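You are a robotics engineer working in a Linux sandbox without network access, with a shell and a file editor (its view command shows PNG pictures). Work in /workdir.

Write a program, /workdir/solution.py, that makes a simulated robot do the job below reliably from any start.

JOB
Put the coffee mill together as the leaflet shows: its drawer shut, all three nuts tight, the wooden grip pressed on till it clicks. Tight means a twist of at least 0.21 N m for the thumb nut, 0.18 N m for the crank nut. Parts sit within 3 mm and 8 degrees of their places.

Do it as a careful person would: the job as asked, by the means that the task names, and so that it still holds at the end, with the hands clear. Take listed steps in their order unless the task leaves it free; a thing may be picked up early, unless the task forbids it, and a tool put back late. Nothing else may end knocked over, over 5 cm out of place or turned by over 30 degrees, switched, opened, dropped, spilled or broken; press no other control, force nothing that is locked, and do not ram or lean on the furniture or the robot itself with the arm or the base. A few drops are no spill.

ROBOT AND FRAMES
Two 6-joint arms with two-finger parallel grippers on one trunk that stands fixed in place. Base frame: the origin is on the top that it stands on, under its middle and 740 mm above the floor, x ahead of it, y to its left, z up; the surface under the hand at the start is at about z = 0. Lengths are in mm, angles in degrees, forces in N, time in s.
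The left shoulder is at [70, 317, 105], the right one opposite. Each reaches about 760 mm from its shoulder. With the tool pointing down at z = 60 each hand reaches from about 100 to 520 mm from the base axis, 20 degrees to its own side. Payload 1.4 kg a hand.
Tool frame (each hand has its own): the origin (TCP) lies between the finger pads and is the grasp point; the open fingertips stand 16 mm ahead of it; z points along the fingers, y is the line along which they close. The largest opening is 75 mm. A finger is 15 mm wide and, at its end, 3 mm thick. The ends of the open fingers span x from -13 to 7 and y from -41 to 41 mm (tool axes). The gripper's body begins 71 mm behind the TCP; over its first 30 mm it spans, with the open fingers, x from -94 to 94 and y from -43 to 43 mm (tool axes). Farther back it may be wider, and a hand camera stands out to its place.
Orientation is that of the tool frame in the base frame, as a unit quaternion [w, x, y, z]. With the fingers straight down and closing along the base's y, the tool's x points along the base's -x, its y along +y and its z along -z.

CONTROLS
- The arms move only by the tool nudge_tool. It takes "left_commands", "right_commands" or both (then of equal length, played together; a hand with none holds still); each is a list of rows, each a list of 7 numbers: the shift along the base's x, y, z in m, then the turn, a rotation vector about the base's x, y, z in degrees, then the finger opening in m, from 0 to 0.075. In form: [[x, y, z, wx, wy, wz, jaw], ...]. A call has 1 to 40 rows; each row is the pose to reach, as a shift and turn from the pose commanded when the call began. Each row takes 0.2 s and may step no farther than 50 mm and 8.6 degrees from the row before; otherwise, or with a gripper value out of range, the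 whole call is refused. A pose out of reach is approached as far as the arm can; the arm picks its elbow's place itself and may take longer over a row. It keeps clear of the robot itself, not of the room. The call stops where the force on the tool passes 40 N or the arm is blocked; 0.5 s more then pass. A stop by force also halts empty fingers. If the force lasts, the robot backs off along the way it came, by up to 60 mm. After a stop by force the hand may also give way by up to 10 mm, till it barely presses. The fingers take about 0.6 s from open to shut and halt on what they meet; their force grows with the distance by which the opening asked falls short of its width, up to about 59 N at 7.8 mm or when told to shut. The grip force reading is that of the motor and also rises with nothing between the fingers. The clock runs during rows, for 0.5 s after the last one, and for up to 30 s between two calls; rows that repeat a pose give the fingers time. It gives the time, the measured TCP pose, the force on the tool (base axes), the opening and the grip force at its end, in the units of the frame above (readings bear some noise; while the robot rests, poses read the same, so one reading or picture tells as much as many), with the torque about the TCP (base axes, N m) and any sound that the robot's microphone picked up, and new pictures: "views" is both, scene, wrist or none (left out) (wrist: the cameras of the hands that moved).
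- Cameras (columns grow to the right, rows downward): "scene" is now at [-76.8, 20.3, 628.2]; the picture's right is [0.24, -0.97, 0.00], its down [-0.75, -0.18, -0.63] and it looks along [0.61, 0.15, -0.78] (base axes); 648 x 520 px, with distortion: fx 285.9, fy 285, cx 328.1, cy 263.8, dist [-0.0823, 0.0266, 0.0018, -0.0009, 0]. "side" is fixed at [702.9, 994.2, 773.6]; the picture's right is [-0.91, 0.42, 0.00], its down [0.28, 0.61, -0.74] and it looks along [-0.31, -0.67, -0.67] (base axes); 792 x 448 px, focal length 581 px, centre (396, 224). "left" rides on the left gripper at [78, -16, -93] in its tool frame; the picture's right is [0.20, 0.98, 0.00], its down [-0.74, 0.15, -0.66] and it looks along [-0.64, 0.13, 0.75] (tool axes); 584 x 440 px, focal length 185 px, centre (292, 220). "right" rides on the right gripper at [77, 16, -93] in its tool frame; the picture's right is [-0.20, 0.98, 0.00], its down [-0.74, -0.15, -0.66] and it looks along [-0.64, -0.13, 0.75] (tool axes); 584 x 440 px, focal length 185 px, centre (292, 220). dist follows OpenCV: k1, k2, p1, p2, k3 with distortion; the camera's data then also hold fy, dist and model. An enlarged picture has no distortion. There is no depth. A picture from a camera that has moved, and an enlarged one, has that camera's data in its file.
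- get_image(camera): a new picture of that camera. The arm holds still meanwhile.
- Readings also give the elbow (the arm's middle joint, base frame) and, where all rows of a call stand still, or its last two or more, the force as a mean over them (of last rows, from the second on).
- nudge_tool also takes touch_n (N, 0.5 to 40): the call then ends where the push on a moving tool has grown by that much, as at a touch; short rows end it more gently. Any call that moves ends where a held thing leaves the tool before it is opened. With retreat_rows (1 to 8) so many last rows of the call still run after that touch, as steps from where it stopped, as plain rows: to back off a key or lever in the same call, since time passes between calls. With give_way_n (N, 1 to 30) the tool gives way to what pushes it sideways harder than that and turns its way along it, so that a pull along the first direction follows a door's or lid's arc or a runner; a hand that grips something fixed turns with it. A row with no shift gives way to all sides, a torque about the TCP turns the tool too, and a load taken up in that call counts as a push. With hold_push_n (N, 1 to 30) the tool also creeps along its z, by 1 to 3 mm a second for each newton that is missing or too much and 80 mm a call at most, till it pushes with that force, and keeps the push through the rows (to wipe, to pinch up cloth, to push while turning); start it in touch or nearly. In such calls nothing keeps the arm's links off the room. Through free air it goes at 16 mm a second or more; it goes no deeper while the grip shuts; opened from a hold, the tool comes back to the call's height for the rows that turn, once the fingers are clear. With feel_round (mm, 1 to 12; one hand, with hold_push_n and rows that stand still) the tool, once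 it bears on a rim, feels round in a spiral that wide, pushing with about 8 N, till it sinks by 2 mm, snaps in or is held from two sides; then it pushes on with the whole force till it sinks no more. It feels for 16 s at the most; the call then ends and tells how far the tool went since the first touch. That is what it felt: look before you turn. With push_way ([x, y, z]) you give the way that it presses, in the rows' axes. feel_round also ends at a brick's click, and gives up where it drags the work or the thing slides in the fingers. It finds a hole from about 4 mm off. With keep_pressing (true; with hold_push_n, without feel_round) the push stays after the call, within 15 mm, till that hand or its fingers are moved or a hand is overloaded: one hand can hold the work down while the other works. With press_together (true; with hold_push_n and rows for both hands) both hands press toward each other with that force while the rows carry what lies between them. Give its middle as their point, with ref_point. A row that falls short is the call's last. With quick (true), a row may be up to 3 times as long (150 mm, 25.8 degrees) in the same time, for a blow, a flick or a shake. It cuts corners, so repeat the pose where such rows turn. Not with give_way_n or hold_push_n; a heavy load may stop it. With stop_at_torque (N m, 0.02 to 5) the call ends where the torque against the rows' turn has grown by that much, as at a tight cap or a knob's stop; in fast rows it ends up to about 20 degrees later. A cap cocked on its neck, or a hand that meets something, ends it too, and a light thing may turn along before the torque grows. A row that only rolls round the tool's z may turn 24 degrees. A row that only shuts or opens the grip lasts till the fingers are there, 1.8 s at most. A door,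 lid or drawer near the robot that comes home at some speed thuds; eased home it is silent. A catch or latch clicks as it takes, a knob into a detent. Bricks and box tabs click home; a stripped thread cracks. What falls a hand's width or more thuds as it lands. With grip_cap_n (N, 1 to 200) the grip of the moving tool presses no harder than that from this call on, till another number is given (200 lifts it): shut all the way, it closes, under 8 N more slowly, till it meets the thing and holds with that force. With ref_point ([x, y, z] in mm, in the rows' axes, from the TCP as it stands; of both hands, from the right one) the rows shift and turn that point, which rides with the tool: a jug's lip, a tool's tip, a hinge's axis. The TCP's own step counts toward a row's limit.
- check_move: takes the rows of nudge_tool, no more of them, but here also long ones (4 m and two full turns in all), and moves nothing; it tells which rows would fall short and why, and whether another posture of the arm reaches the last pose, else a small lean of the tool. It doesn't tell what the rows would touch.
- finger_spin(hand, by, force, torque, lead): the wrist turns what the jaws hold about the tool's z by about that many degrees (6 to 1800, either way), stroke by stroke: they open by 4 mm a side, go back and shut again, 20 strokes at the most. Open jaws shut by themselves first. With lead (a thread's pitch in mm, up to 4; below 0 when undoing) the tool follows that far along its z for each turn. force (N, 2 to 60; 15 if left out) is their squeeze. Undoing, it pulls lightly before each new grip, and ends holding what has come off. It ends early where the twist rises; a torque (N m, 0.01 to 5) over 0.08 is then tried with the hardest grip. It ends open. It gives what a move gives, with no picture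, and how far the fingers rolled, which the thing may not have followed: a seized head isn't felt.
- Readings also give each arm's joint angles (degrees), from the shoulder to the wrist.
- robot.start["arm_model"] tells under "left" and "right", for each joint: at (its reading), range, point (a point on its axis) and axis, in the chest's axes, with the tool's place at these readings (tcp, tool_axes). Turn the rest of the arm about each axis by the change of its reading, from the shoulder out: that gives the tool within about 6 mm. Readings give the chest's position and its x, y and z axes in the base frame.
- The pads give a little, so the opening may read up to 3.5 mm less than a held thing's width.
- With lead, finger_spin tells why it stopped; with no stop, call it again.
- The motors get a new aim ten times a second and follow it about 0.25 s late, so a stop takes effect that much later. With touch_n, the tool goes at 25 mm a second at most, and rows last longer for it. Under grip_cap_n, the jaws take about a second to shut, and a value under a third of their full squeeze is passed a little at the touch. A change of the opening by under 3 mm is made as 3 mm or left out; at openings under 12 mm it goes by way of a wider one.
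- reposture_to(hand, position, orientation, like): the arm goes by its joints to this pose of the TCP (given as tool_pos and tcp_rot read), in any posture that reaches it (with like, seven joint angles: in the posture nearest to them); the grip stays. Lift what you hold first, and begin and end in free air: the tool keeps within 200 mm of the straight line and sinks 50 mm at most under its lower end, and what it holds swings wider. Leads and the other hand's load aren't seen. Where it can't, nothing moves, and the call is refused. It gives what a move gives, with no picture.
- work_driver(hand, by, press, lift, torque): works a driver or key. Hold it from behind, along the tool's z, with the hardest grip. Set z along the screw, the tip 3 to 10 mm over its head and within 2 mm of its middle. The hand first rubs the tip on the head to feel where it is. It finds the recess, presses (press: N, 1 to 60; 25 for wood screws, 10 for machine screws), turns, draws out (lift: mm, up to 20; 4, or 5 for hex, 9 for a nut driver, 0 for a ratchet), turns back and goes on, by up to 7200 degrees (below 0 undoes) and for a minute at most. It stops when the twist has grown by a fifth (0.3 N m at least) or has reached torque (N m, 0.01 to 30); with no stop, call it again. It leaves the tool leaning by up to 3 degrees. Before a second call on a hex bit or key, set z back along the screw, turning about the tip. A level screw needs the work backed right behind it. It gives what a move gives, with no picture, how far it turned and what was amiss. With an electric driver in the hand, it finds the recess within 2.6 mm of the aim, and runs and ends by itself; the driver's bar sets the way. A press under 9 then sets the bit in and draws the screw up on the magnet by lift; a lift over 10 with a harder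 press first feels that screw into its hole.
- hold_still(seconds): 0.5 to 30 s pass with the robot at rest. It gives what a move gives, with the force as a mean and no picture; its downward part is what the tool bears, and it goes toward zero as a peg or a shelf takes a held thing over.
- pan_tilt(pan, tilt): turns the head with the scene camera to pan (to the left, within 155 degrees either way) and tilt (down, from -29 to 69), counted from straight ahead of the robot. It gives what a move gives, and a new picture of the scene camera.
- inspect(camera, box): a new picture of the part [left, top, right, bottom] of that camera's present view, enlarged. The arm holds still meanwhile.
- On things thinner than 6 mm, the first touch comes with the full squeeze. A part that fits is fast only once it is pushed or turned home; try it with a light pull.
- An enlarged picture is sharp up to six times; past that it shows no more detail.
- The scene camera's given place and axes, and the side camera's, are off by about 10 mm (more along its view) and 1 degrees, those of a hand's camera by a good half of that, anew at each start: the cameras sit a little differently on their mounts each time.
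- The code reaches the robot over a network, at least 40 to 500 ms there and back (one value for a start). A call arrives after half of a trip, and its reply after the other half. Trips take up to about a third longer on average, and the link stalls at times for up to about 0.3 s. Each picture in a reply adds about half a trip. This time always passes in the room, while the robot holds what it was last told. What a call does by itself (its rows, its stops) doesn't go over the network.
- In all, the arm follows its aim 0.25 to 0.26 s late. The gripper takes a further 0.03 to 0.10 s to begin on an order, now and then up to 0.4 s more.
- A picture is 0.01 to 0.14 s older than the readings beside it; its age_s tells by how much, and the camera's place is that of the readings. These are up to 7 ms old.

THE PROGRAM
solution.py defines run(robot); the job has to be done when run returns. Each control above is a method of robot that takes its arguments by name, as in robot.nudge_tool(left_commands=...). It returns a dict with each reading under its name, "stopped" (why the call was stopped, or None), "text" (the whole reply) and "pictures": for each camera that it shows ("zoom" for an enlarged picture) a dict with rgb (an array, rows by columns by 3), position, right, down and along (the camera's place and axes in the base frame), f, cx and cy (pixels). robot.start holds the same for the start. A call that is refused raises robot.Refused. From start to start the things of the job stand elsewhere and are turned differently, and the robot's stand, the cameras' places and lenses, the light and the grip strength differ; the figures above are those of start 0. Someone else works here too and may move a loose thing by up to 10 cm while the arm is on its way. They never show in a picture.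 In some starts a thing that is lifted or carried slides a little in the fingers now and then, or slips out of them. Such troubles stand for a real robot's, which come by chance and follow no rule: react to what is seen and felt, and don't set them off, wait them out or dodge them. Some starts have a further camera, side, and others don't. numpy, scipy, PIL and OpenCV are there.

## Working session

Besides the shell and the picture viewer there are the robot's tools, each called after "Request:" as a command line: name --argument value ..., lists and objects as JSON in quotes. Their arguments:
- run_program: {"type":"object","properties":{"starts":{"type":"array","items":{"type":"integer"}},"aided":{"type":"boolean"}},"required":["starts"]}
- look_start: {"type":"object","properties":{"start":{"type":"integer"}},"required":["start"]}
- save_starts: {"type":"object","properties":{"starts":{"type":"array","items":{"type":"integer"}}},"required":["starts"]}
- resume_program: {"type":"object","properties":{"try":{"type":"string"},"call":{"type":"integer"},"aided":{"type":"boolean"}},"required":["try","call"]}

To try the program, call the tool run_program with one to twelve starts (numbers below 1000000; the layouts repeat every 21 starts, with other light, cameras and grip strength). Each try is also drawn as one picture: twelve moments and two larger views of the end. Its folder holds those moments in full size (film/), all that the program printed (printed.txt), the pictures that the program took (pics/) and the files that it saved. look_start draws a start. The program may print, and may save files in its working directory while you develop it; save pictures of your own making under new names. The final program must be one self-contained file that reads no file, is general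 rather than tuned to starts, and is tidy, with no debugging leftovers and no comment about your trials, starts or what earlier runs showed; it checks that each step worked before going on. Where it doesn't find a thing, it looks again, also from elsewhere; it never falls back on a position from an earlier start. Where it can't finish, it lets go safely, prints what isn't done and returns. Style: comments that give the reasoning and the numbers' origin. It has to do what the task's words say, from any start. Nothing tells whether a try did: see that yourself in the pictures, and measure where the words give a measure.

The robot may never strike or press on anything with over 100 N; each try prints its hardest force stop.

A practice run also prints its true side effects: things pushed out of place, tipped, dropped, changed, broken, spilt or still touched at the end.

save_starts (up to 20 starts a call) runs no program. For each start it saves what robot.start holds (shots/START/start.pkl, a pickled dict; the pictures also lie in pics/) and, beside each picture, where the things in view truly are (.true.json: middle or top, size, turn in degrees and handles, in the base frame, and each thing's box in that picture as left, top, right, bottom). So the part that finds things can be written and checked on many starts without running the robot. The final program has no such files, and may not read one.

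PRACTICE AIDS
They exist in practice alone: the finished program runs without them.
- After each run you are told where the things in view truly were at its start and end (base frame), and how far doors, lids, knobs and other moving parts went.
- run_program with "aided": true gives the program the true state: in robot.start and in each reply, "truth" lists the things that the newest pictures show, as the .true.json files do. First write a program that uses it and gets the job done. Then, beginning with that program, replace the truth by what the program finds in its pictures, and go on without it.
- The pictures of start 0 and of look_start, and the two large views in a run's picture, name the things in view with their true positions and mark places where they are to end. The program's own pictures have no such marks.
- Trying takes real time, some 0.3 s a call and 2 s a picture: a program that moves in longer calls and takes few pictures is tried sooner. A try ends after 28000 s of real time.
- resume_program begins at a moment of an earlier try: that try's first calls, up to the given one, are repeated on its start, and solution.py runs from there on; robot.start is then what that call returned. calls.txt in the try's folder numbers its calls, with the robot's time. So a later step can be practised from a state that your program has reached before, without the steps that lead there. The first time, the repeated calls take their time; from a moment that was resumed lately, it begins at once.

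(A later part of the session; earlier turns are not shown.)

```bash
cd /workdir && cat src/h_bench.py src/l_hands.py
```

```text
# --------------------------------------------------------------------------------------
# The bench: where the things are, and looking at them with the hand cameras.
# --------------------------------------------------------------------------------------

class Thing:
    """A part. It lies loose on the table, is held by an arm, or sits in the case."""

    def __init__(self, kind, T, bench):
        self.kind, self.bench, self.lying = kind, bench, T
        self.seat = self.holder = None          # its pose in the case's frame; the arm that holds it
        self.turned = 0.0                       # how far a nut has been screwed on
        self.doubt = 5.0                        # how far off its place on the table may be
        self.faint = False                      # whether it was made out only poorly, or in part
        self.unsure = False                     # whether it is being looked for elsewhere, too

    def placed(self, x=None):
        """Its pose under a state of the calibration."""
        bearings = self.bench.bearings
        if self.holder:
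            return bearings.tool(self.holder.side, self.holder.q, x) @ self.holder.hold
        if self.kind is CASE:
            return bearings.case(x)
        return self.lying if self.seat is None else bearings.case(x) @ self.seat

    T = property(placed)

    @property
    def middle(self):
        return apply(self.T, self.kind.middle)

    @property
    def loose(self):
        """Whether it may be picked up and put aside."""
        return self.seat is None and not self.holder and not self.in_block and self.kind not in (CASE, BLOCK, LEAFLET)

    @property
    def in_block(self):
        return self.kind is SPINDLE and self.seat is None and not self.holder and tilt_of(self.lying) < 20

    def blocks(self):
        if tilt_of(self.T) < 20:
            return placed_blocks(self.kind.blocks, flat(*self.T[:2, 3], yaw_of(self.T), self.T[2, 3]))
        # Tipped over, it takes up the box that holds it.
        frame = flat(*self.middle[:2], heading(self.T[:3, 2]))
        points = apply(inv(frame) @ self.T, self.kind.mesh.points)
        return placed_blocks([slab(*np.c_[points.min(0), points.max(0)].ravel())], frame)


def levelled(kind, T, rough):
    """A fitted pose, turned about its middle till it lies as the rough one does."""
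    about = apply(rough, kind.middle)
    if tilt_of(rough) > 60:
        turn = heading(T[:3, 2]) - heading(rough[:3, 2])
    else:
        turn = yaw_of(T) - yaw_of(rough) if kind.period else 0
    return shifted(turned(rough, turn * Z, about), apply(T, kind.middle) - about)


def on_the_table(view, kind, T, rough):
    """A fitted pose, levelled and moved along the line of sight till it is as low as the rough one."""
    eye, middle = view.camera[:3, 3], apply(T, kind.middle)
    return shifted(levelled(kind, T, rough), (middle - eye) * (apply(rough, kind.middle) - middle)[2] / (middle - eye)[2])


class Bench(Rig):
    def __init__(self, robot):
        super().__init__(robot)
        self.things = []
        self.table_tints = {name: table_tint(View(picture)) for name, picture in self.lenses.items()}
        self.shunned = []                   # (side, tool pose, cost) of ways that were barred or went wrong
        self.front_evidence = 0.0           # how much better the case has fitted than its mirror image

    def surroundings(self):
        """Blocks to keep out of, besides the things."""
        return []

    def the(self, kind):
        return next(thing for thing in self.things if thing.kind is kind)

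    def arm_balls(self, side, q, gap):
        """A whole arm, more coarsely."""
        links, T = link_balls(side, q)
        hand = hand_balls(gap, self.bearings.mount(side)[:3, 3])[::-3]
        return np.vstack([links, np.c_[apply(T, hand[:, :3]), hand[:, 3] + 5]])

    def room(self, arm, skip=(), extra=()):
        other = arm.other
        blocks = [thing.blocks() for thing in self.things if thing not in skip and thing is not arm.held]
        return Room(arm.side, self.bearings.mount(arm.side)[:3, 3], blocks + list(extra),
                    self.arm_balls(other.side, other.true_q, other.gap), self.surroundings())

    def travel(self, arm, T, jaw=None, pace=1.0):
        """Go to a pose by a path that keeps clear of everything."""
        load = None
        if arm.held:
            load = balls_of(arm.held.kind)
            load[:, :3] = apply(arm.hold, load[:, :3])
        goal = solve_arm(arm.side, T)
        path = None if goal is None else self.room(arm).path(arm.true_q, goal, arm.gap if jaw is None else max(arm.gap, jaw), load)
        if path is None:
            raise Trouble("there is no free path")
        arm.follow(path, pace, jaw, rest=1)

    def others_than(self, *things, near=None):
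        """The meshes that may hide something near a point."""
        return [(other.kind.mesh, other.T) for other in self.things
                if other not in things and norm((other.middle - near)[:2]) < 140 + other.kind.radius]

    def look(self, name, points=None, around=0.0):
        return self.blank_arms(super().look(name, points, around))

    def look_at(self, thing, name, around):
        return self.look(name, apply(thing.T, thing.kind.mesh.points), max(around, thing.kind.margin))

    def blank_arms(self, view):
        for side, arm in self.arms.items():
            links, T = link_balls(side, arm.true_q)
            hand = hand_balls(arm.gap, self.bearings.mount(side)[:3, 3])
            hand[:, :3] = apply(T, hand[:, :3])
            for balls in (links[:5], links[4:6], links[5:10]) + (() if side == view.name else (links[9:], hand[:-8], hand[-8:])):
                fill(view.blind, view, (balls[:, None, :3] + balls[:, 3:, None] * SPHERE).reshape(-1, 3), grow=4)
        return view

    def colours(self, view, without=()):
        """A view's colours, with the robot and the known things covered."""
        colours = Colours(view, self.table_tints[view.name])
        for mesh in view.hiders:
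            fill(colours.covered, view, apply(view.camera, mesh.points), mesh.faces, 1.5)
        for mesh in FIXTURES:
            fill(colours.covered, view, mesh.points, grow=5)
        for thing in self.things:
            if thing not in without:
                self.cover(colours, thing)
        return colours

    @staticmethod
    def cover(colours, thing):
        mesh = thing.kind.mesh
        if thing.kind is LEAFLET:
            fill(colours.covered, colours.view, apply(thing.T, np.vstack([mesh.points, [(-210, 195, 0), (210, 195, 0)]])), grow=8)
        else:
            fill(colours.covered, colours.view, apply(thing.T, mesh.points), mesh.faces, 3.5)

    def spare(self, name, thing):
        """Millimetres to leave around a thing so that it is surely in an enlarged picture."""
        doubt = self.bearings.doubt(Viewpoint(name, self.given(name), self.bearings), thing.placed, thing.middle)
        return 4 + 3 * math.sqrt(np.trace(doubt[:3, :3]) / 3)

    def sight_case(self, name, least=0.45):
        """Learn from a picture of the case. Gives the fit, or None."""
        case = self.the(CASE)
        view = self.look_at(case, name, self.spare(name, case))
        others = self.others_than(case, near=case.middle)
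        fit = self.bearings.learn(view, CASE.mesh, self.bearings.case, others, least=least)
        if fit and self.front_evidence < 0.5 and not any(thing.seat is not None for thing in self.things):
            # Only the plinth, the label and the drawer's opening tell its front from its back.
            both = [refine([view], CASE.mesh, fit.T @ flat(0, 0, turn), spread(0.5, 0.2), case.middle, others) for turn in (0, 180)]
            self.front_evidence += both[0].cover - both[1].cover
            if self.front_evidence < 0:
                self.bearings.x[Bearings.PLACE[2]] += 180
                self.front_evidence *= -1
        return fit

    def sight_fingers(self, arm):
        """Learn the camera's mount from a picture of the fingers."""
        tips = [(x, y * (arm.gap / 2 + 8), z) for x, z in ((0, 15), (0, -35), (-35, -30)) for y in (-1, 1)]
        view = self.look(arm.side, apply(arm.T, tips), 14)
        view.hiders = []
        return self.bearings.learn(view, finger_mesh(arm.gap), lambda x: self.bearings.tool(arm.side, view.given, x),
                                   noise=spread(0.5, 0.3), least=0.6)

    def sight_loose(self, thing, name):
        """Fit a thing on the table about where it is thought to be. Gives the view and the fit, or None."""
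        kind, T = thing.kind, thing.T
        view = self.look_at(thing, name, self.spare(name, thing) + 2.5 * thing.doubt)
        colours, others = self.colours(view, [thing]), self.others_than(thing, near=thing.middle)
        blurred = self.bearings.doubt(view, thing.placed, thing.middle)

        def fitted(guess, prior):
            # Far from the case, a hand may be up to 5 mm higher or lower than the calibration has it.
            fits = [locate(view, kind.mesh, guess, prior + spread((0, 0, up), (up / 8, up / 8, 0)), apply(guess, kind.middle), others, tries=4, restarts=6)
                    for up in ((0.3,) if name == "scene" else (0.8, 4))]
            return fits[-1] if fits[-1].cover > fits[0].cover + 0.06 or fits[0].strain > 4 else fits[0]

        def guesses():
            yield T, blurred + spread((thing.doubt, thing.doubt, 0), (0.2, 0.2, 1.5 * thing.doubt))
            # Failing that, its colours show where to begin.
            stance = pose(-T[:3, 3] * (1, 1, 0)) @ T
            for blob in colours.blobs()[:4] if thing.loose else ():
                if colours.area(kind.paint, blob) > 0.2 * kind.paint_area:
                    for _, guess in colours.guess(kind, stance, blob)[:2]:
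                        yield guess, blurred / 4 + spread((2, 2, 1), (0.2, 0.2, 6))

        for fit in itertools.starmap(fitted, guesses()):
            # The spindle is too thin to show a colour.
            if fit.cover > 0.4 and fit.strain < 6 and (kind is SPINDLE or colours.agreement(kind.mesh, fit.T)[0][0] > 0.3):
                return view, fit
        return None

    def sight_seated(self, thing, name, shift, turn):
        """Fit a part that is on the mill, allowing it so much play. Gives the fit, or None."""
        kind = thing.kind
        view = self.look_at(thing, name, 8 + 2.5 * np.max(shift))
        pivot = thing.T[:3, 3]
        prior = self.bearings.doubt(view, thing.placed, pivot) + spread(shift, turn, self.bearings.case()) + spread(0.7, 0.2)
        fit = locate(view, kind.mesh, thing.T, prior, pivot, self.others_than(thing, near=thing.middle), tries=4, restarts=6)
        return fit if fit.cover > 0.4 and fit.count > 40 and fit.strain < 5 else None

    def sight_spindle(self, name):
        """The spindle leans by up to 5 degrees, most of all under the crank. Gives its top as the
        rings and the hub around it show it, or None."""
        stack = [thing for thing in self.things if thing.kind in (SPINDLE, GRIND_RING, LOCK_RING, CRANK) and thing.seat is not None]
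        C = self.bearings.case()
        mesh = join([SPINDLE_END] + [(CRANK_HUB if thing.kind is CRANK else thing.kind.mesh).at(pose((0, 0, FITTINGS[thing.kind].seat)))
                                     for thing in stack if thing.kind is not SPINDLE])
        view, foot = self.look(name, apply(C, mesh.points), 25), apply(C, (0, 0, SPINDLE_FOOT))
        prior = self.bearings.doubt(view, self.bearings.case, foot) + spread(1.2, (1.2, 1.2, 0))
        fit = locate(view, mesh, C, prior, foot, self.others_than(*stack, near=foot), tries=4, restarts=8)
        return apply(fit.T, (0, 0, SPINDLE_TOP)) if fit.cover > 0.4 and fit.strain < 5 else None

    def sight_held(self, arm, slip=1.0, tilt=3.0):
        """Measure how the thing sits in the fingers. The pads fix its sideways place, but it
        may have slid on them or turned about the line on which they close."""
        thing = arm.held
        view = self.look_at(thing, arm.side, 4 + 4 * slip)
        prior = spread((0.15 * slip, 0.6, 1.5 * slip), (1.0, tilt * slip, 1.5), rz(heading(arm.T[:3, 1]) - 90))
        fit = locate(view, thing.kind.mesh, thing.T, prior, apply(arm.T, (0, 0, 8)), self.others_than(thing, near=thing.middle),
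                     tries=3, restarts=6)
        if fit.cover < 0.4:
            return None
        arm.hold = inv(arm.T) @ fit.T
        return fit

    def sight_tilt(self, arm):
        """A hand's own camera hardly tells whether a thin rod tilts toward it, so another one is asked."""
        thing, pivot, closing = arm.held, apply(arm.T, (0, 0, 8)), arm.T[:3, 1]
        for name in ("scene", arm.other.side):
            view = self.look_at(thing, name, 12)
            prior = self.bearings.doubt(view, thing.placed, pivot) + spread(1.0, (0.3, 3, 0.3), rz(heading(closing) - 90))
            fit = locate(view, thing.kind.mesh, thing.T, prior, pivot, self.others_than(thing, near=thing.middle), tries=4, restarts=4)
            if fit.cover > 0.5 and closing @ fit.covariance[3:, 3:] @ closing < 1:
                arm.hold = inv(arm.T) @ turned(thing.T, closing * (fit.step[3:] @ closing), pivot)
                self.sight_held(arm, tilt=0.3)
                return fit
        return None


# --------------------------------------------------------------------------------------
# Taking, moving and putting down.
# --------------------------------------------------------------------------------------

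class Hands(Planner):
    def __init__(self, robot):
        super().__init__(robot)
        self.under_way = None

    def begin(self, way):
        """Give the way's arm, with the other one out of its way."""
        arm, self.under_way = self.arms[way.side], way
        self.park(arm.other, avoid=way.balls)
        for T in way.tight:
            if not arm.may_reach(T, way.grasp.opening):
                self.shunned.append((way.side, T, math.inf))
                raise Barred("the arm would meet the robot")
        return arm

    def vet(self, way):
        """Find out whether a way is barred before anything is picked up for it."""
        if way.tight:
            self.begin(way)

    def settle(self, arm, T, within=0.45, tries=6):
        """The joints stick and stop some 0.5 mm off, at random; nudge them till the TCP is at T."""
        for _ in range(tries):
            if norm((T[:3, 3] - arm.T[:3, 3]) * (1, 1, 0.5)) < within:
                return
            arm.trim(0.7)
            arm.play([arm.command_for(T)] * 2)

    def sink(self, arm, T, speed=25):
        """Lower the hand to T. Gives whether it got there: the joints' friction alone leaves it
        up to 1.2 mm short, and beyond that the arm bears on something with 3 N for each mm."""
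        arm.line(T, speed=speed, rest=1)
        if 1.0 < arm.T[2, 3] - T[2, 3] < 2.0:
            arm.line(shifted(T, -1.5 * Z), speed=speed, rest=1)
        return arm.T[2, 3] - T[2, 3] < 1.0

    def come_in(self, arm, T, via):
        """The last of the way to a grasp, after the hand's droop has been made good."""
        arm.trim()
        arm.line(via, T, speed=60, rest=1)
        # Friction alone leaves it up to 5 mm off, but then one nudge helps.
        if norm(arm.T[:3, 3] - T[:3, 3]) < 7:
            self.settle(arm, T, 0.9, 1)
        if norm(arm.T[:3, 3] - T[:3, 3]) > 3.5:
            arm.line(via, speed=60)
            raise Trouble("the fingers meet something")
        self.settle(arm, T, 0.9, 1)

    def close_on(self, arm, grasp, what, back=None, **options):
        """The pads give, so the opening reads about a millimetre under the width."""
        arm.grip(0, **options)
        if abs(arm.gap - grasp.width + 1) > 3:
            arm.grip(grasp.opening)
            arm.line(backed_off(arm.aimed, 30) if back is None else back, speed=60)
            raise Trouble(f"the fingers missed the {what}")

    def approach(self, arm, thing, way, distance=40):
        """Come near a thing on the table and look at it. Gives the way's goal as the hand's camera has it."""
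        self.travel(arm, backed_off(way.goal @ way.grasp.tool, distance), way.grasp.opening)
        seen = self.sight_loose(thing, arm.side)
        if seen is None:
            self.forget(thing)
            raise Trouble(f"the {thing.kind.name} isn't where it was")
        before, T = thing.T, levelled(thing.kind, seen[1].T, thing.T)
        thing.lying, thing.doubt = shifted(T, (before - T)[2, 3] * Z), 3.0
        distance, angle = apart(before, thing.lying)
        if distance > 20 + thing.kind.radius / 5 or angle > 15:
            raise Trouble(f"the {thing.kind.name} has been moved")
        return T @ inv(before) @ way.goal

    def take_thing(self, thing, way):
        arm, grasp = self.begin(way), way.grasp
        seen = self.approach(arm, thing, way)
        T = seen @ grasp.tool
        self.come_in(arm, T, backed_off(T, 20))
        self.close_on(arm, grasp, thing.kind.name)
        # Closing, the pads have centred it between them.
        hold = inv(arm.T) @ seen
        arm.held, arm.grasp, thing.holder = thing, grasp, arm
        arm.hold = shifted(hold, -(hold @ grasp.tool)[1, 3] * Y)
        arm.line(shifted(arm.aimed, 40 * Z) if thing.kind is SPINDLE else backed_off(arm.aimed, 32), speed=60, rest=1)
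        arm.trim()
        self.check_hold(arm)

    @staticmethod
    def check_grip(arm):
        if arm.gap < arm.grasp.width - 4.5:
            raise Trouble(f"the {arm.held.kind.name} has slipped out")

    def check_hold(self, arm):
        """See that the thing is still in the fingers, and how."""
        self.check_grip(arm)
        return self.sight_held(arm) or self.sight_held(arm, slip=3)

    def let_go(self, arm, seat=None, more=10):
        thing = arm.held
        thing.seat, thing.holder, arm.held = seat, None, None
        arm.grip(min(75, arm.grasp.width + more))

    def put_down(self, way):
        arm = self.begin(way)
        thing = arm.held
        self.travel(arm, backed_off(way.goal @ inv(arm.hold), 30))
        arm.trim()
        self.check_hold(arm)
        T = way.goal @ inv(arm.hold)
        arm.line(shifted(T, 5 * Z), speed=60)
        self.sink(arm, shifted(T, 0.5 * Z))
        thing.lying = levelled(thing.kind, thing.T, way.goal)
        thing.lying, thing.doubt = shifted(thing.lying, (way.goal - thing.lying)[2, 3] * Z), 3.0
        self.let_go(arm, more=14)
        arm.line(backed_off(arm.aimed, 35))
        arm.trim()

    def rake(self, thing, way):
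        """Draw or push a thing along the table, and see how far it has come."""
        arm = self.begin(way)
        T = self.approach(arm, thing, way, 30) @ way.grasp.tool
        arm.trim()
        arm.line(shifted(T, 8 * Z), speed=40, rest=1)
        self.settle(arm, shifted(T, 8 * Z), 0.7, 3)
        arm.line(T, speed=20, rest=1)
        arm.line(shifted(T, way.extra), speed=25)
        arm.line(backed_off(shifted(T, way.extra), 30), rest=1)
        thing.lying, thing.doubt = shifted(thing.lying, way.extra / 2), 10.0
        seen = self.sight_loose(thing, arm.side)
        if seen:
            self.lay(thing, *seen)
        else:
            self.forget(thing)
            raise Trouble(f"the {thing.kind.name} was lost from sight")

    def clear(self, way, keep_out=None, depth=0):
        """Move the first loose thing out of a way."""
        if depth > 2:
            raise Trouble("too much is in the way")
        self.shift(way.blockers[0], (), way.balls if keep_out is None else np.vstack([way.balls, keep_out]), depth + 1)

    def shift(self, thing, wanted=(), keep_out=None, depth=0):
        """Make one move toward having a thing where a wanted way can take it, or else out of the way."""
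        judge = Judge(self, [thing])
        holds = ranked(way for side in SIDES for grasp in GRASPS[thing.kind] + SHIFTS.get(thing.kind, [])
                       for way in judge.picks(thing.kind, thing.T, side, grasp)[:1])
        far = min(norm(thing.middle - foot) for foot in ARM_FOOT.values()) > 560
        way = holds[0] if holds else self.rake_way(thing) if far else self.push_way(thing)
        if way is None:
            raise Trouble(f"the {thing.kind.name} is out of reach")
        if way.blockers:
            return self.clear(way, keep_out, depth)
        if not holds:
            return self.rake(thing, way)
        # A few of each arm's holds are enough to choose from.
        holds = [hold for side in SIDES for hold in [hold for hold in holds if hold.side == side and not hold.blockers][:4]]
        plan = self.put_aside_way(thing, holds, wanted, keep_out) or self.put_aside_way(thing, holds, (), keep_out)
        if plan is None:
            raise Trouble(f"there is no room for the {thing.kind.name}")
        self.vet(plan[1])
        self.take_thing(thing, plan[0])
        return self.put_down(plan[1])

    def put_away(self, arm):
        """Put what the hand holds down on a free spot."""
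        hold = Way(arm.side, Grasp(arm.grasp.width, inv(arm.hold)), None, 0, None, [])
        plan = self.put_aside_way(arm.held, [hold])
        if plan is None:
            raise Trouble(f"there is no room for the {arm.held.kind.name}")
        self.put_down(plan[1])

    def fetch(self, kind, find_ways):
        """Get a part into a hand such that one of the ways to put it on is open. Gives that way."""
        for _ in range(14):
            ways = find_ways()
            if not ways:
                raise Trouble(f"no hand can put the {kind.name} on")
            arm = next((arm for arm in self.arms.values() if arm.held), None)
            if arm:
                way = best(way for way in ways if way.side == arm.side and way.grasp is arm.grasp and arm.held.kind is kind)
                if way:
                    self.begin(way)
                    return way
                self.put_away(arm)
            things = [thing for thing in self.things if thing.kind is kind and thing.seat is None]
            if ways[0].blockers and ways[0].blockers[0] not in things:
                self.clear(ways[0])
                continue
            # Putting it down and taking it anew is worth 12 points of a way's score.
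            good = [way for way in ways if set(way.blockers) <= set(things) and (way.score > ways[0].score - 12 or kind is SPINDLE)]
            options = [(way.score + pick.score, thing, way, pick) for thing in things for judge in [Judge(self, [thing])]
                       for way in good for pick in judge.picks(kind, thing.T, way.side, way.grasp)[:1]]
            if options:
                _, thing, way, pick = max(options, key=lambda option: option[0])
                if not pick.blockers:
                    self.vet(way)
                    self.take_thing(thing, pick)
                    self.begin(way)
                    return way
                if thing.in_block:
                    self.clear(pick)
                    continue
            thing = min(things, key=lambda thing: norm(thing.middle - ARM_FOOT[ways[0].side]))
            if thing.in_block:
                raise Trouble("no hand reaches both the spindle and the case")
            self.shift(thing, good[:6] or ways[:1])
        raise Trouble(f"the {kind.name} couldn't be brought to hand")

    def slide_case(self, way):
        """The case drags with some 12 N, which bends the soft wrist by 10 degrees. So it goes by short
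        steps, each aimed past its goal by most of what the joints are lagging."""
        arm, grasp = self.begin(way), way.grasp
        self.travel(arm, shifted(self.bearings.case() @ grasp.tool, 35 * Z), grasp.opening)
        self.find_case(arm.side)
        T = self.bearings.case() @ grasp.tool
        self.come_in(arm, T, shifted(T, 15 * Z))
        self.close_on(arm, grasp, CASE.name)
        hold = inv(arm.T) @ self.bearings.case()
        try:
            for _ in range(70):
                now = arm.T @ hold
                now = flat(*now[:2, 3], yaw_of(now))
                self.bearings.forget_case(now, 6, 5)
                distance, angle = apart(now, way.goal)
                if distance < 5 and angle < 3 or arm.gap < grasp.width - 6:
                    break
                wanted = solve_arm(arm.side, between(now, way.goal, min(1, 12 / (distance + 1e-6), 5 / (angle + 1e-6))) @ inv(hold))
                aimed = solve_arm(arm.side, arm.aim)
                if wanted is None or aimed is None:
                    break
                aim = forward(arm.side, aimed + 0.9 * (wanted - arm.true_q))
                arm.play([between(arm.aim, aim, share) for share in (1 / 3, 2 / 3, 1)], pressing=True)
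        finally:
            arm.line(arm.T, rest=1)
            arm.grip(grasp.opening)
            arm.line(shifted(arm.aimed, 35 * Z), rest=1)
            arm.trim()
        if not self.find_case(arm.side):
            self.park(arm)
            if not self.find_case("scene"):
                raise Trouble("the case was lost from sight")

    def next_slide(self, needs):
        """`needs` pairs what a slide should aim at with what is enough, the best pair first.
        Gives the slide to make, or None if the case may stay."""
        for aim, enough in needs:
            if enough(self.bearings.case()):
                return None
            way = self.case_move(aim) or self.case_move(enough)
            if way:
                return way
        raise Trouble("there is no place for the case at which the hands can work")

    def place_case(self, *needs):
        for _ in range(12):
            way = self.next_slide(needs)
            if way is None:
                return
            judge = Judge(self)
            for _ in range(12):
                way.blockers = judge.in_the_way(way.balls)[0]
                if not way.blockers:
                    self.slide_case(way)
                    break
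                self.clear(way)
                judge = Judge(self)
        raise Trouble("the case couldn't be brought within reach")
```

```bash
cd /workdir && cat src/k_plan.py
```

```text
# --------------------------------------------------------------------------------------
# Planning: which arm, which grasp, from which side; and what has to make way first.
# --------------------------------------------------------------------------------------

class Way:
    """One way to do something. `goal` is the pose of the thing to which the grasp applies;
    `balls` is the room that the arm needs, and `blockers` are the loose things in it. The tool's
    pose at the work is `tool`; the `tight` poses lie so near the robot that they may be barred."""

    def __init__(self, side, grasp, goal, score, balls, blockers, tool=None, tight=()):
        self.side, self.grasp, self.goal, self.tool, self.tight = side, grasp, goal, tool, list(tight)
        self.score, self.balls, self.blockers = score, balls, blockers
        self.extra = self.helper = self.turn = None


def ranked(ways):
    return sorted(filter(None, ways), key=lambda way: -way.score)


def best(ways):
    return next(iter(ranked(ways)), None)


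class Judge:
    """Rates runs of tool poses. Fixed things rule a run out; loose ones only cost, since they can be moved.
    `mill` stands for the case and its parts, when the question is about another place or stage."""

    def __init__(self, bench, skip=(), mill=None):
        things = [thing for thing in bench.things if thing not in skip and not thing.holder]
        fixed = [thing.blocks() for thing in things if not thing.loose and (mill is None or thing.seat is None and thing.kind is not CASE)]
        self.rooms = {side: Room(side, bench.bearings.mount(side)[:3, 3], fixed + (mill or []), None, bench.surroundings()) for side in SIDES}
        loose = [(thing, block) for thing in things if thing.loose for block in thing.blocks()]
        self.shunned = bench.shunned
        self.owners, self.blocks = [thing for thing, _ in loose], np.reshape([block for _, block in loose], (-1, 9))

    def in_the_way(self, balls):
        """The loose things within 5 mm of these balls, and the clearance of the rest."""
        near = np.nonzero(blocks_near(self.blocks, balls))[0]
        gaps = gaps_to(self.blocks[near], balls).min(0)
        return list(dict.fromkeys(self.owners[k] for k in near[gaps < 5])), gaps[gaps >= 5].min(initial=99)

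    def rate(self, side, grasp, goal, poses, gap=None, load=None, margin=2):
        """The way through these poses, or None. A load counts at the first of them."""
        joints = []
        for T in poses:
            q = solve_arm(side, T)
            if q is None or (q < JOINT_LOW + 1).any() or (q > JOINT_HIGH - 1).any():
                return None
            joints.append(q)
        cost = grasp.cost + sum(cost for name, P, cost in self.shunned if name == side and any(
            norm(P[:3, 3] - T[:3, 3]) < 25 and apart(P, T)[1] < 12 for T in poses))
        if cost == math.inf:
            return None
        room, swept, clear = self.rooms[side], [], 12.0
        for q in joints:
            swept.append(room.balls(q, grasp.opening if gap is None else gap, None if swept else load))
            gaps = room.gaps(q, swept[-1])
            # The fingers have to come close; only the rest of the arm earns by its clearance.
            clear = min(clear, gaps[:FINGERS.start].min(), gaps[FINGERS.stop:].min())
            if clear < margin or gaps[FINGERS].min() < -0.5:
                return None
        crowding = [room.crowding(balls) for balls in swept]
        swept, joints = np.vstack(swept), np.array(joints)
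        blockers, rest = self.in_the_way(swept)
        spare = min((joints - JOINT_LOW).min(), (JOINT_HIGH - joints).min(), 20)
        score = min(clear, rest) + 0.4 * spare - 0.03 * np.abs(joints[0, 4:]).sum() - cost - 0.15 * max(crowding) - 20 * len(blockers)
        return Way(side, grasp, goal, score, swept, blockers, poses[0], itertools.compress(poses, crowding))

    def picks(self, kind, T, side, grasp):
        """The ways to take a thing at T with this arm and grasp, best first."""
        if norm(T[:2, 3] - ARM_FOOT[side][:2]) > 860:
            return []
        ways = []
        for turn in likes(kind, T):
            tool = T @ turn @ grasp.tool
            poses = [tool, backed_off(tool, 40)] + [shifted(tool, 40 * Z)] * (kind is SPINDLE)
            ways.append(self.rate(side, grasp, T @ turn, poses))
        return ranked(ways)


def longest_arc(ways):
    """The longest unbroken run among ways that go once round, 10 degrees apart; 120 degrees are enough."""
    runs = [list(itertools.takewhile(bool, (ways + ways)[k:k + 13])) for k in range(len(ways))]
    return max(runs, key=lambda run: (len(run), sum(way.score for way in run)))


class Planner(Survey):
    def fitting_ways(self, kind, C, seats=None, crank=0.0):
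        """For each arm and grasp, the best way to put a part on."""
        fitting, judge = FITTINGS[kind], Judge(self, mill=mill_blocks(C, kind, crank))
        seats = seats or [seat_of(kind, crank) @ turn for turn in likes(kind)]
        heights = [fitting.hover - fitting.seat, fitting.gates[-1] - fitting.seat, fitting.release - fitting.seat]
        return ranked(best(judge.rate(side, grasp, seat, [shifted(C @ seat @ grasp.tool, h * Z) for h in heights], grasp.width + 10) for seat in seats)
                      for side in SIDES for grasp in GRASPS[kind])

    def facings(self, kind, C, side, grasp, judge, stud=0.0):
        """The ways to hold a nut, from all sides in the order in which it is turned."""
        fitting = FITTINGS[kind]
        seats = [seat_of(kind, stud=stud) @ flat(0, 0, -turn) for turn in range(0, 360, 10)]
        return [judge.rate(side, grasp, seat, [shifted(C @ seat @ grasp.tool, h * Z) for h in (0, fitting.release - fitting.seat + 4)], grasp.width + 10)
                for seat in seats]

    def stroke_way(self, kind, C, judge, arc):
        """The way to put a nut on in the middle of an arc and to turn it through that; `extra` is its span."""
        if len(arc) < 5:
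            return None
        span, grasp, fitting = 10 * (len(arc) - 1), arc[0].grasp, FITTINGS[kind]
        goal = arc[0].goal @ flat(0, 0, -span / 2)
        way = judge.rate(arc[0].side, grasp, goal, [shifted(C @ goal @ grasp.tool, (fitting.hover - fitting.seat) * Z)], grasp.width + 10)
        if way:
            way.extra, way.score = span, np.mean([each.score for each in arc]) + span / 6
            way.tool, way.tight = arc[len(arc) // 2].tool, way.tight + arc[0].tight + arc[-1].tight
            way.balls = np.vstack([way.balls] + [each.balls for each in arc[::2]])
            way.blockers = judge.in_the_way(way.balls)[0]
        return way

    def thumb_nut_ways(self, C, stud):
        judge = Judge(self, mill=mill_blocks(C, THUMB_NUT))
        return ranked(self.stroke_way(THUMB_NUT, C, judge, longest_arc(self.facings(THUMB_NUT, C, side, grasp, judge, stud)))
                      for side in SIDES for grasp in GRASPS[THUMB_NUT])

    def crank_grasp_ways(self, C, crank, grasps, before):
        """Ways to come at the crank's pin or grip along the fingers."""
        judge, P = Judge(self, mill=mill_blocks(C, before, crank)), C @ seat_of(CRANK, crank)
        return ranked(judge.rate(side, grasp, P, [P @ grasp.tool, P @ grasp.tool @ pose((0, 0, -40))], max(grasp.opening, 34))
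                      for side in SIDES for grasp in grasps)

    def crank_nut_ways(self, C, crank):
        """The spindle would turn along, so the other hand has to hold the crank's pin: that is each way's `helper`."""
        judge, helpers, ways = Judge(self, mill=mill_blocks(C, CRANK_NUT, crank)), self.crank_grasp_ways(C, crank, PIN_GRASPS, CRANK_NUT), []
        for side, grasp in itertools.product(SIDES, GRASPS[CRANK_NUT][4:]):
            around = self.facings(CRANK_NUT, C, side, grasp, judge)
            arcs = [(longest_arc([way if way and least_gap(way.balls[::3], helper.balls[::2]) > 22 else None for way in around]), helper)
                    for helper in helpers if helper.side != side and any(around)]
            for arc, helper in sorted(arcs, key=lambda pair: -3 * len(pair[0]) - pair[1].score)[:2]:
                way = self.stroke_way(CRANK_NUT, C, judge, arc)
                if way:
                    way.helper, way.score = helper, way.score + helper.score / 2
                    ways.append(way)
        return ranked(ways)

    def grip_ways(self, C, crank):
        """The ways to put the grip on its pin; none unless it can be squeezed home there as well."""
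        return self.crank_grasp_ways(C, crank, SQUEEZES, None) and self.fitting_ways(GRIP, C, crank=crank)

    def drawer_ways(self, C):
        """The drawer is set on the plinth and pushed in till `extra` mm are left and the fingers near the case."""
        judge, ways = Judge(self, [self.the(DRAWER)], mill_blocks(C, DRAWER)), []
        for side, grasp in itertools.product(SIDES, GRASPS[DRAWER]):
            load = balls_of(DRAWER)
            load[:, :3] = apply(inv(grasp.tool), load[:, :3])
            for left in (34, 48, 60, 72):
                start, end = (C @ DRAWER_SEAT @ pose((0, -out, 0)) @ grasp.tool for out in (104, left))
                way = judge.rate(side, grasp, DRAWER_SEAT, [shifted(start, 4 * Z), shifted(start, 30 * Z), end, backed_off(end, 35)], grasp.width + 10, load)
                if way:
                    way.extra, way.score = left, way.score - left / 12
                    ways.append(way)
                    break
        return ranked(ways)

    def shutting_ways(self, C, left):
        built = self.the(BURR).seat is not None
        judge = Judge(self, [self.the(DRAWER)], None if built else mill_blocks(C, DRAWER))
        ends = [C @ DRAWER_SEAT @ pose((0, -out, 0)) for out in (left + 6, 0)]
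        return ranked(judge.rate(side, grasp, DRAWER_SEAT, [T for end in ends for T in (end @ grasp.tool, backed_off(end @ grasp.tool, 35))])
                      for side in SIDES for grasp in DRAWER_SHUTS)

    def suits_drawer(self, C):
        return bool(self.shutting_ways(C, 72) and self.drawer_ways(C))

    def crank_span(self, C, crank):
        """By how much a stroke could turn the crank nut with the crank pointing that way; 0 unless the grip can follow."""
        return max((way.extra for way in self.grip_ways(C, crank) and self.crank_nut_ways(C, crank)), default=0)

    def suits_mill(self, C, span, cranks):
        """Whether every later step could be done with the case at C, the nuts turned by `span`
        degrees a stroke, and the crank pointing one of these ways."""
        spindle = self.the(SPINDLE)
        judge = Judge(self, [spindle])
        return (all(any(way.extra >= span for way in self.thumb_nut_ways(C, stud)) for stud in (-STUD_OUT, STUD_OUT))
                and any(self.crank_span(C, crank) >= span for crank in cranks)
                and any(judge.picks(SPINDLE, spindle.T, way.side, way.grasp) for way in self.fitting_ways(SPINDLE, C))
                and all(self.fitting_ways(kind, C) for kind in (BURR, WASHER, HOPPER, LOCK_RING)))

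    def case_move(self, suits):
        """The least troublesome slide of the case to a place that suits, or None."""
        C, judge = self.bearings.case(), Judge(self, mill=[])
        # Its outline with the drawer's knob, as balls that stand 12 mm out for the slide's wandering.
        rim = np.array([(x, y, 22) for x in np.linspace(-68, 68, 8) for y in np.linspace(-75, 54, 8) if abs(x) > 60 or not -70 < y < 50])
        fixed = np.vstack([judge.rooms["left"].solids, judge.rooms["left"].column, *self.surroundings()])
        options = []
        for dx, dy, turn in itertools.product(range(-210, 211, 35), range(-280, 281, 35), range(-150, 151, 25)):
            goal = flat(C[0, 3] + dx, C[1, 3] + dy, yaw_of(C) + turn)
            near, far = sorted(norm(goal[:2, 3] - foot[:2]) for foot in ARM_FOOT.values())
            if 230 < near < 440 and far < 740 and (dx or dy or turn):
                steps = [between(C, goal, share) for share in np.linspace(0, 1, 2 + int(math.hypot(dx, dy) / 30 + abs(turn) / 15))]
                balls = np.c_[np.vstack([apply(T, rim) for T in steps[1:]]), np.full(len(rim) * (len(steps) - 1), 22.0)]
                if gaps_to(fixed, balls).min() > 0 and self.on_table(balls[:, :3]).min() > 30:
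                    # A stud behind the hopper is hard to get at, so they should stand side by side as the arm sees them.
                    askew = abs(unit(min((goal[:3, 3] - foot for foot in ARM_FOOT.values()), key=norm)) @ goal[:3, 0])
                    # The farther hand has to reach the crank, which is hard if that points outward.
                    outward = max(abs(goal[1, 3]) - 100, 0) * (goal[1, 3] * goal[1, 0] > 0)
                    cost = (math.hypot(dx, dy) / 12 + abs(turn) / 8 + abs(near - 340) / 8 + 12 * askew + outward / 4
                            + 8 * len(judge.in_the_way(balls)[0]))
                    options.append((cost, steps, balls))
        refused = []
        for _, steps, balls in sorted(options, key=lambda option: option[0]):
            goal = steps[-1]
            if any(distance < 40 and angle < 20 for distance, angle in (apart(goal, T) for T in refused)):
                continue
            way = best(judge.rate(side, grasp, goal, [T @ grasp.tool for T in steps] + [shifted(T @ grasp.tool, 35 * Z) for T in (C, goal)])
                       for side in SIDES for grasp in CASE_GRASPS)
            if way and suits(goal):
                way.balls = np.vstack([way.balls, balls])
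                way.blockers = judge.in_the_way(way.balls)[0]
                return way
            refused += [goal] * bool(way)
            if len(refused) > 30:
                break
        return None

    def spots(self, thing, keep_out, sides):
        """Free places on the table, the handiest for these arms first."""
        radius = thing.kind.radius if tilt_of(thing.kind.stances[0]) < 20 else thing.kind.height / 2 + 4
        cells = np.array([(x, y, 10, radius) for x in range(-60, 700, 25) for y in range(-800, 801, 25)], float)
        cells = cells[self.on_table(cells) > radius + 35]
        blocks = [other.blocks() for other in self.things if other is not thing and not other.holder]
        blocks += [placed_blocks(POLE, np.eye(4)), *self.surroundings()] + [placed_blocks(FOOT, flat(*foot[:2])) for foot in ARM_FOOT.values()]
        free = gaps_to(np.vstack(blocks), cells).min(1)
        if keep_out is not None:
            low = keep_out[keep_out[:, 2] - keep_out[:, 3] < thing.kind.height + 15]
            gaps = np.linalg.norm(cells[:, None, :2] - low[:, :2], axis=2) - low[:, 3]
            free = np.minimum(free, gaps.min(1, initial=999) - radius + 8)
        reaches = np.array([np.linalg.norm(cells[:, :2] - ARM_FOOT[side][:2], axis=1) for side in sides])
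        cost = (np.maximum(np.abs(reaches - 370) - 70, 0).sum(0) + 0.15 * np.linalg.norm(cells[:, :2] - thing.middle[:2], axis=1) - 2 * np.minimum(free, 60)
                + 2 * np.maximum(170 - np.linalg.norm(cells[:, :2] - self.the(CASE).middle[:2], axis=1), 0))
        taken = []
        for k in np.argsort(cost):
            if free[k] > 20 and reaches.max(0)[k] < 660 and all(norm(cells[k, :2] - before) > 45 for before in taken):
                taken.append(cells[k, :2])
                yield cells[k, :2]

    def put_aside_way(self, thing, holds, wanted=(), keep_out=None):
        """How to put a thing down so that one of the wanted ways can take it from there. `holds` are the
        ways in which it can be picked up now. Gives the hold and the put, or None."""
        kind, judge, found = thing.kind, Judge(self, [thing]), []
        stance = kind.stances[0]
        stance = pose(-apply(stance, kind.middle) * (1, 1, 0)) @ stance
        for sides in dict.fromkeys(frozenset([hold.side] + [way.side for way in wanted[:1]]) for hold in holds):
            feasible = 0
            for spot in itertools.islice(self.spots(thing, keep_out, sides), 30):
                onward, count = {}, len(found)
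                for hold, yaw in itertools.product([hold for hold in holds if hold.side in sides], ROUND):
                    T = flat(*spot, yaw) @ stance
                    put = judge.rate(hold.side, hold.grasp, T, [T @ hold.grasp.tool, backed_off(T @ hold.grasp.tool, 40)])
                    if put and not put.blockers:
                        key = yaw % (kind.period or 1) if tilt_of(stance) < 20 else yaw
                        if key not in onward:
                            onward[key] = max((pick.score + way.score for way in wanted for pick in judge.picks(kind, T, way.side, way.grasp)[:1]
                                               if not pick.blockers), default=None if wanted else 0)
                        if onward[key] is not None:
                            found.append((hold.score + put.score + onward[key] - feasible, hold, put))
                feasible += len(found) > count
                if feasible == 4:
                    break
        return max(found, key=lambda option: option[0])[1:] if found else None

    def rake_way(self, thing):
        """With the hand rolled over, the camera no longer limits the lean and the arm reaches some 40 mm
        farther. A corner of the shut fingers then drops into a hole and draws the thing in by `extra`."""
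        judge, ways = Judge(self, [thing]), []
        for side, (hole, radius), roll, lean, short in itertools.product(SIDES, HOOKS.get(thing.kind, ()), (-55, 55, -65, 65, -80, 80), range(40, 73), (0, 1.5, 3)):
            hole = apply(thing.T, hole)
            if norm(hole - ARM_FOOT[side]) < 600:
                continue
            outward = unit((hole - ARM_FOOT[side]) * (1, 1, 0))
            R = tool_rot(heading(outward), lean) @ rz(roll)
            corner = min(TIP_CORNERS @ R.T, key=lambda point: point[2])
            tool = pose(hole + (max(9 - radius, -radius / 3) - short) * outward - 0.4 * radius * Z - corner, R)
            lane = np.array([(*(thing.middle - share * outward)[:2], 10, thing.kind.radius) for share in (15, 30)])
            way = judge.rate(side, Grasp(0, inv(thing.T) @ tool, lean / 2 + 4 * short + 3 * (abs(roll) < 60), 0), thing.T, [tool, backed_off(tool, 30), shifted(tool, -35 * outward)], margin=0)
            if way:
                way.extra, way.balls = -35 * outward, np.vstack([way.balls, lane])
                way.blockers = judge.in_the_way(way.balls)[0]
                ways.append(way)
        return best(ways)

    def push_way(self, thing):
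        """A thing that lies too near the robot or the leaflet to be gripped is pushed out by `extra`.
        The shut fingertips meet it at its foot, so that it doesn't tip; the hand may stand any way."""
        judge, own, ways = Judge(self, [thing]), thing.blocks(), []
        fixed, hand = np.vstack([judge.rooms["left"].solids, judge.rooms["left"].column]), hand_balls(0, vec(78, 0, -93))
        for direction in map(along, range(0, 360, 20)):
            lane = np.array([(*(thing.middle + share * direction)[:2], 14, 0) for share in range(-100, 46)])
            rooms, start = gaps_to(fixed, lane[100:]).min(1), lane[:100][gaps_to(own, lane[:100] * (1, 1, 0.3, 1)).min(1) > 9][-1]
            if rooms[-1] < rooms[0] + 6 or rooms.min() < rooms[0] - 2 or self.on_table(lane[-1]) < 40:
                continue
            for facing, lean, roll in itertools.product(range(0, 360, 30), (10, 30, 50, 65), (0, 90, 180, 270)):
                R = tool_rot(facing, lean) @ rz(roll)
                tool = pose(vec(*start[:2], 3) - R @ FINGER_TIP * (1, 1, 0) - (TIP_CORNERS @ R[2]).min() * Z, R)
                balls = np.vstack([np.c_[apply(T, hand[:, :3]), hand[:, 3]] for T in (tool, shifted(tool, 8 * Z), backed_off(tool, 20))])
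                gaps, touching = (gaps_to(own, placed).min(1) for placed in (balls, balls[:len(hand)] + (*7 * direction, 0)))
                if gaps.min() < 2 or (balls[:len(hand)][touching < 0, 2] > 12).any():
                    continue
                for side in SIDES:
                    way = judge.rate(side, Grasp(0, inv(thing.T) @ tool, 0, 0), thing.T,
                                     [tool, backed_off(tool, 30), shifted(tool, 45 * direction), backed_off(shifted(tool, 45 * direction), 30)])
                    if way:
                        way.extra, way.balls = 45 * direction, np.vstack([way.balls, lane[115::15] + (0, 0, 0, thing.kind.radius)])
                        way.blockers = judge.in_the_way(way.balls)[0]
                        way.score += (rooms[-1] - rooms[0]) / 3
                        ways.append(way)
        return best(ways)

    def swing_way(self, crank, turn, grasps, before):
        """The hold that takes the crank farthest through a turn; `extra` is the tool's poses on the way."""
        C, ways = self.bearings.case(), []
        marks = np.linspace(0, turn, math.ceil(abs(turn) / 12) + 1)[1:]
        judges = [Judge(self, mill=mill_blocks(C, before, crank + mark)) for mark in marks]
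        for start, share in itertools.product(self.crank_grasp_ways(C, crank, grasps, before)[:40], (0, 0.7)):
            way = Way(start.side, start.grasp, start.goal, start.score, start.balls, [], start.tool, start.tight)
            way.extra = []
            for mark, judge in zip(marks, judges):
                # The pin turns between the pads, so the hand needn't turn all the way with the crank.
                P = C @ seat_of(CRANK, crank + mark)
                tool = turned(P @ start.grasp.tool, (share - 1) * mark * Z, apply(P, (CRANK_THROW, 0, 0)))
                step = judge.rate(start.side, start.grasp, P, [tool, tool @ pose((0, 0, -30))], 40)
                if not step or step.blockers:
                    break
                way.extra.append(tool)
                way.tight += step.tight[:1]
                way.score, way.balls, way.turn = way.score + 10, np.vstack([way.balls, step.balls]), mark
            ways += [way] * bool(way.extra)
        return best(ways)
```

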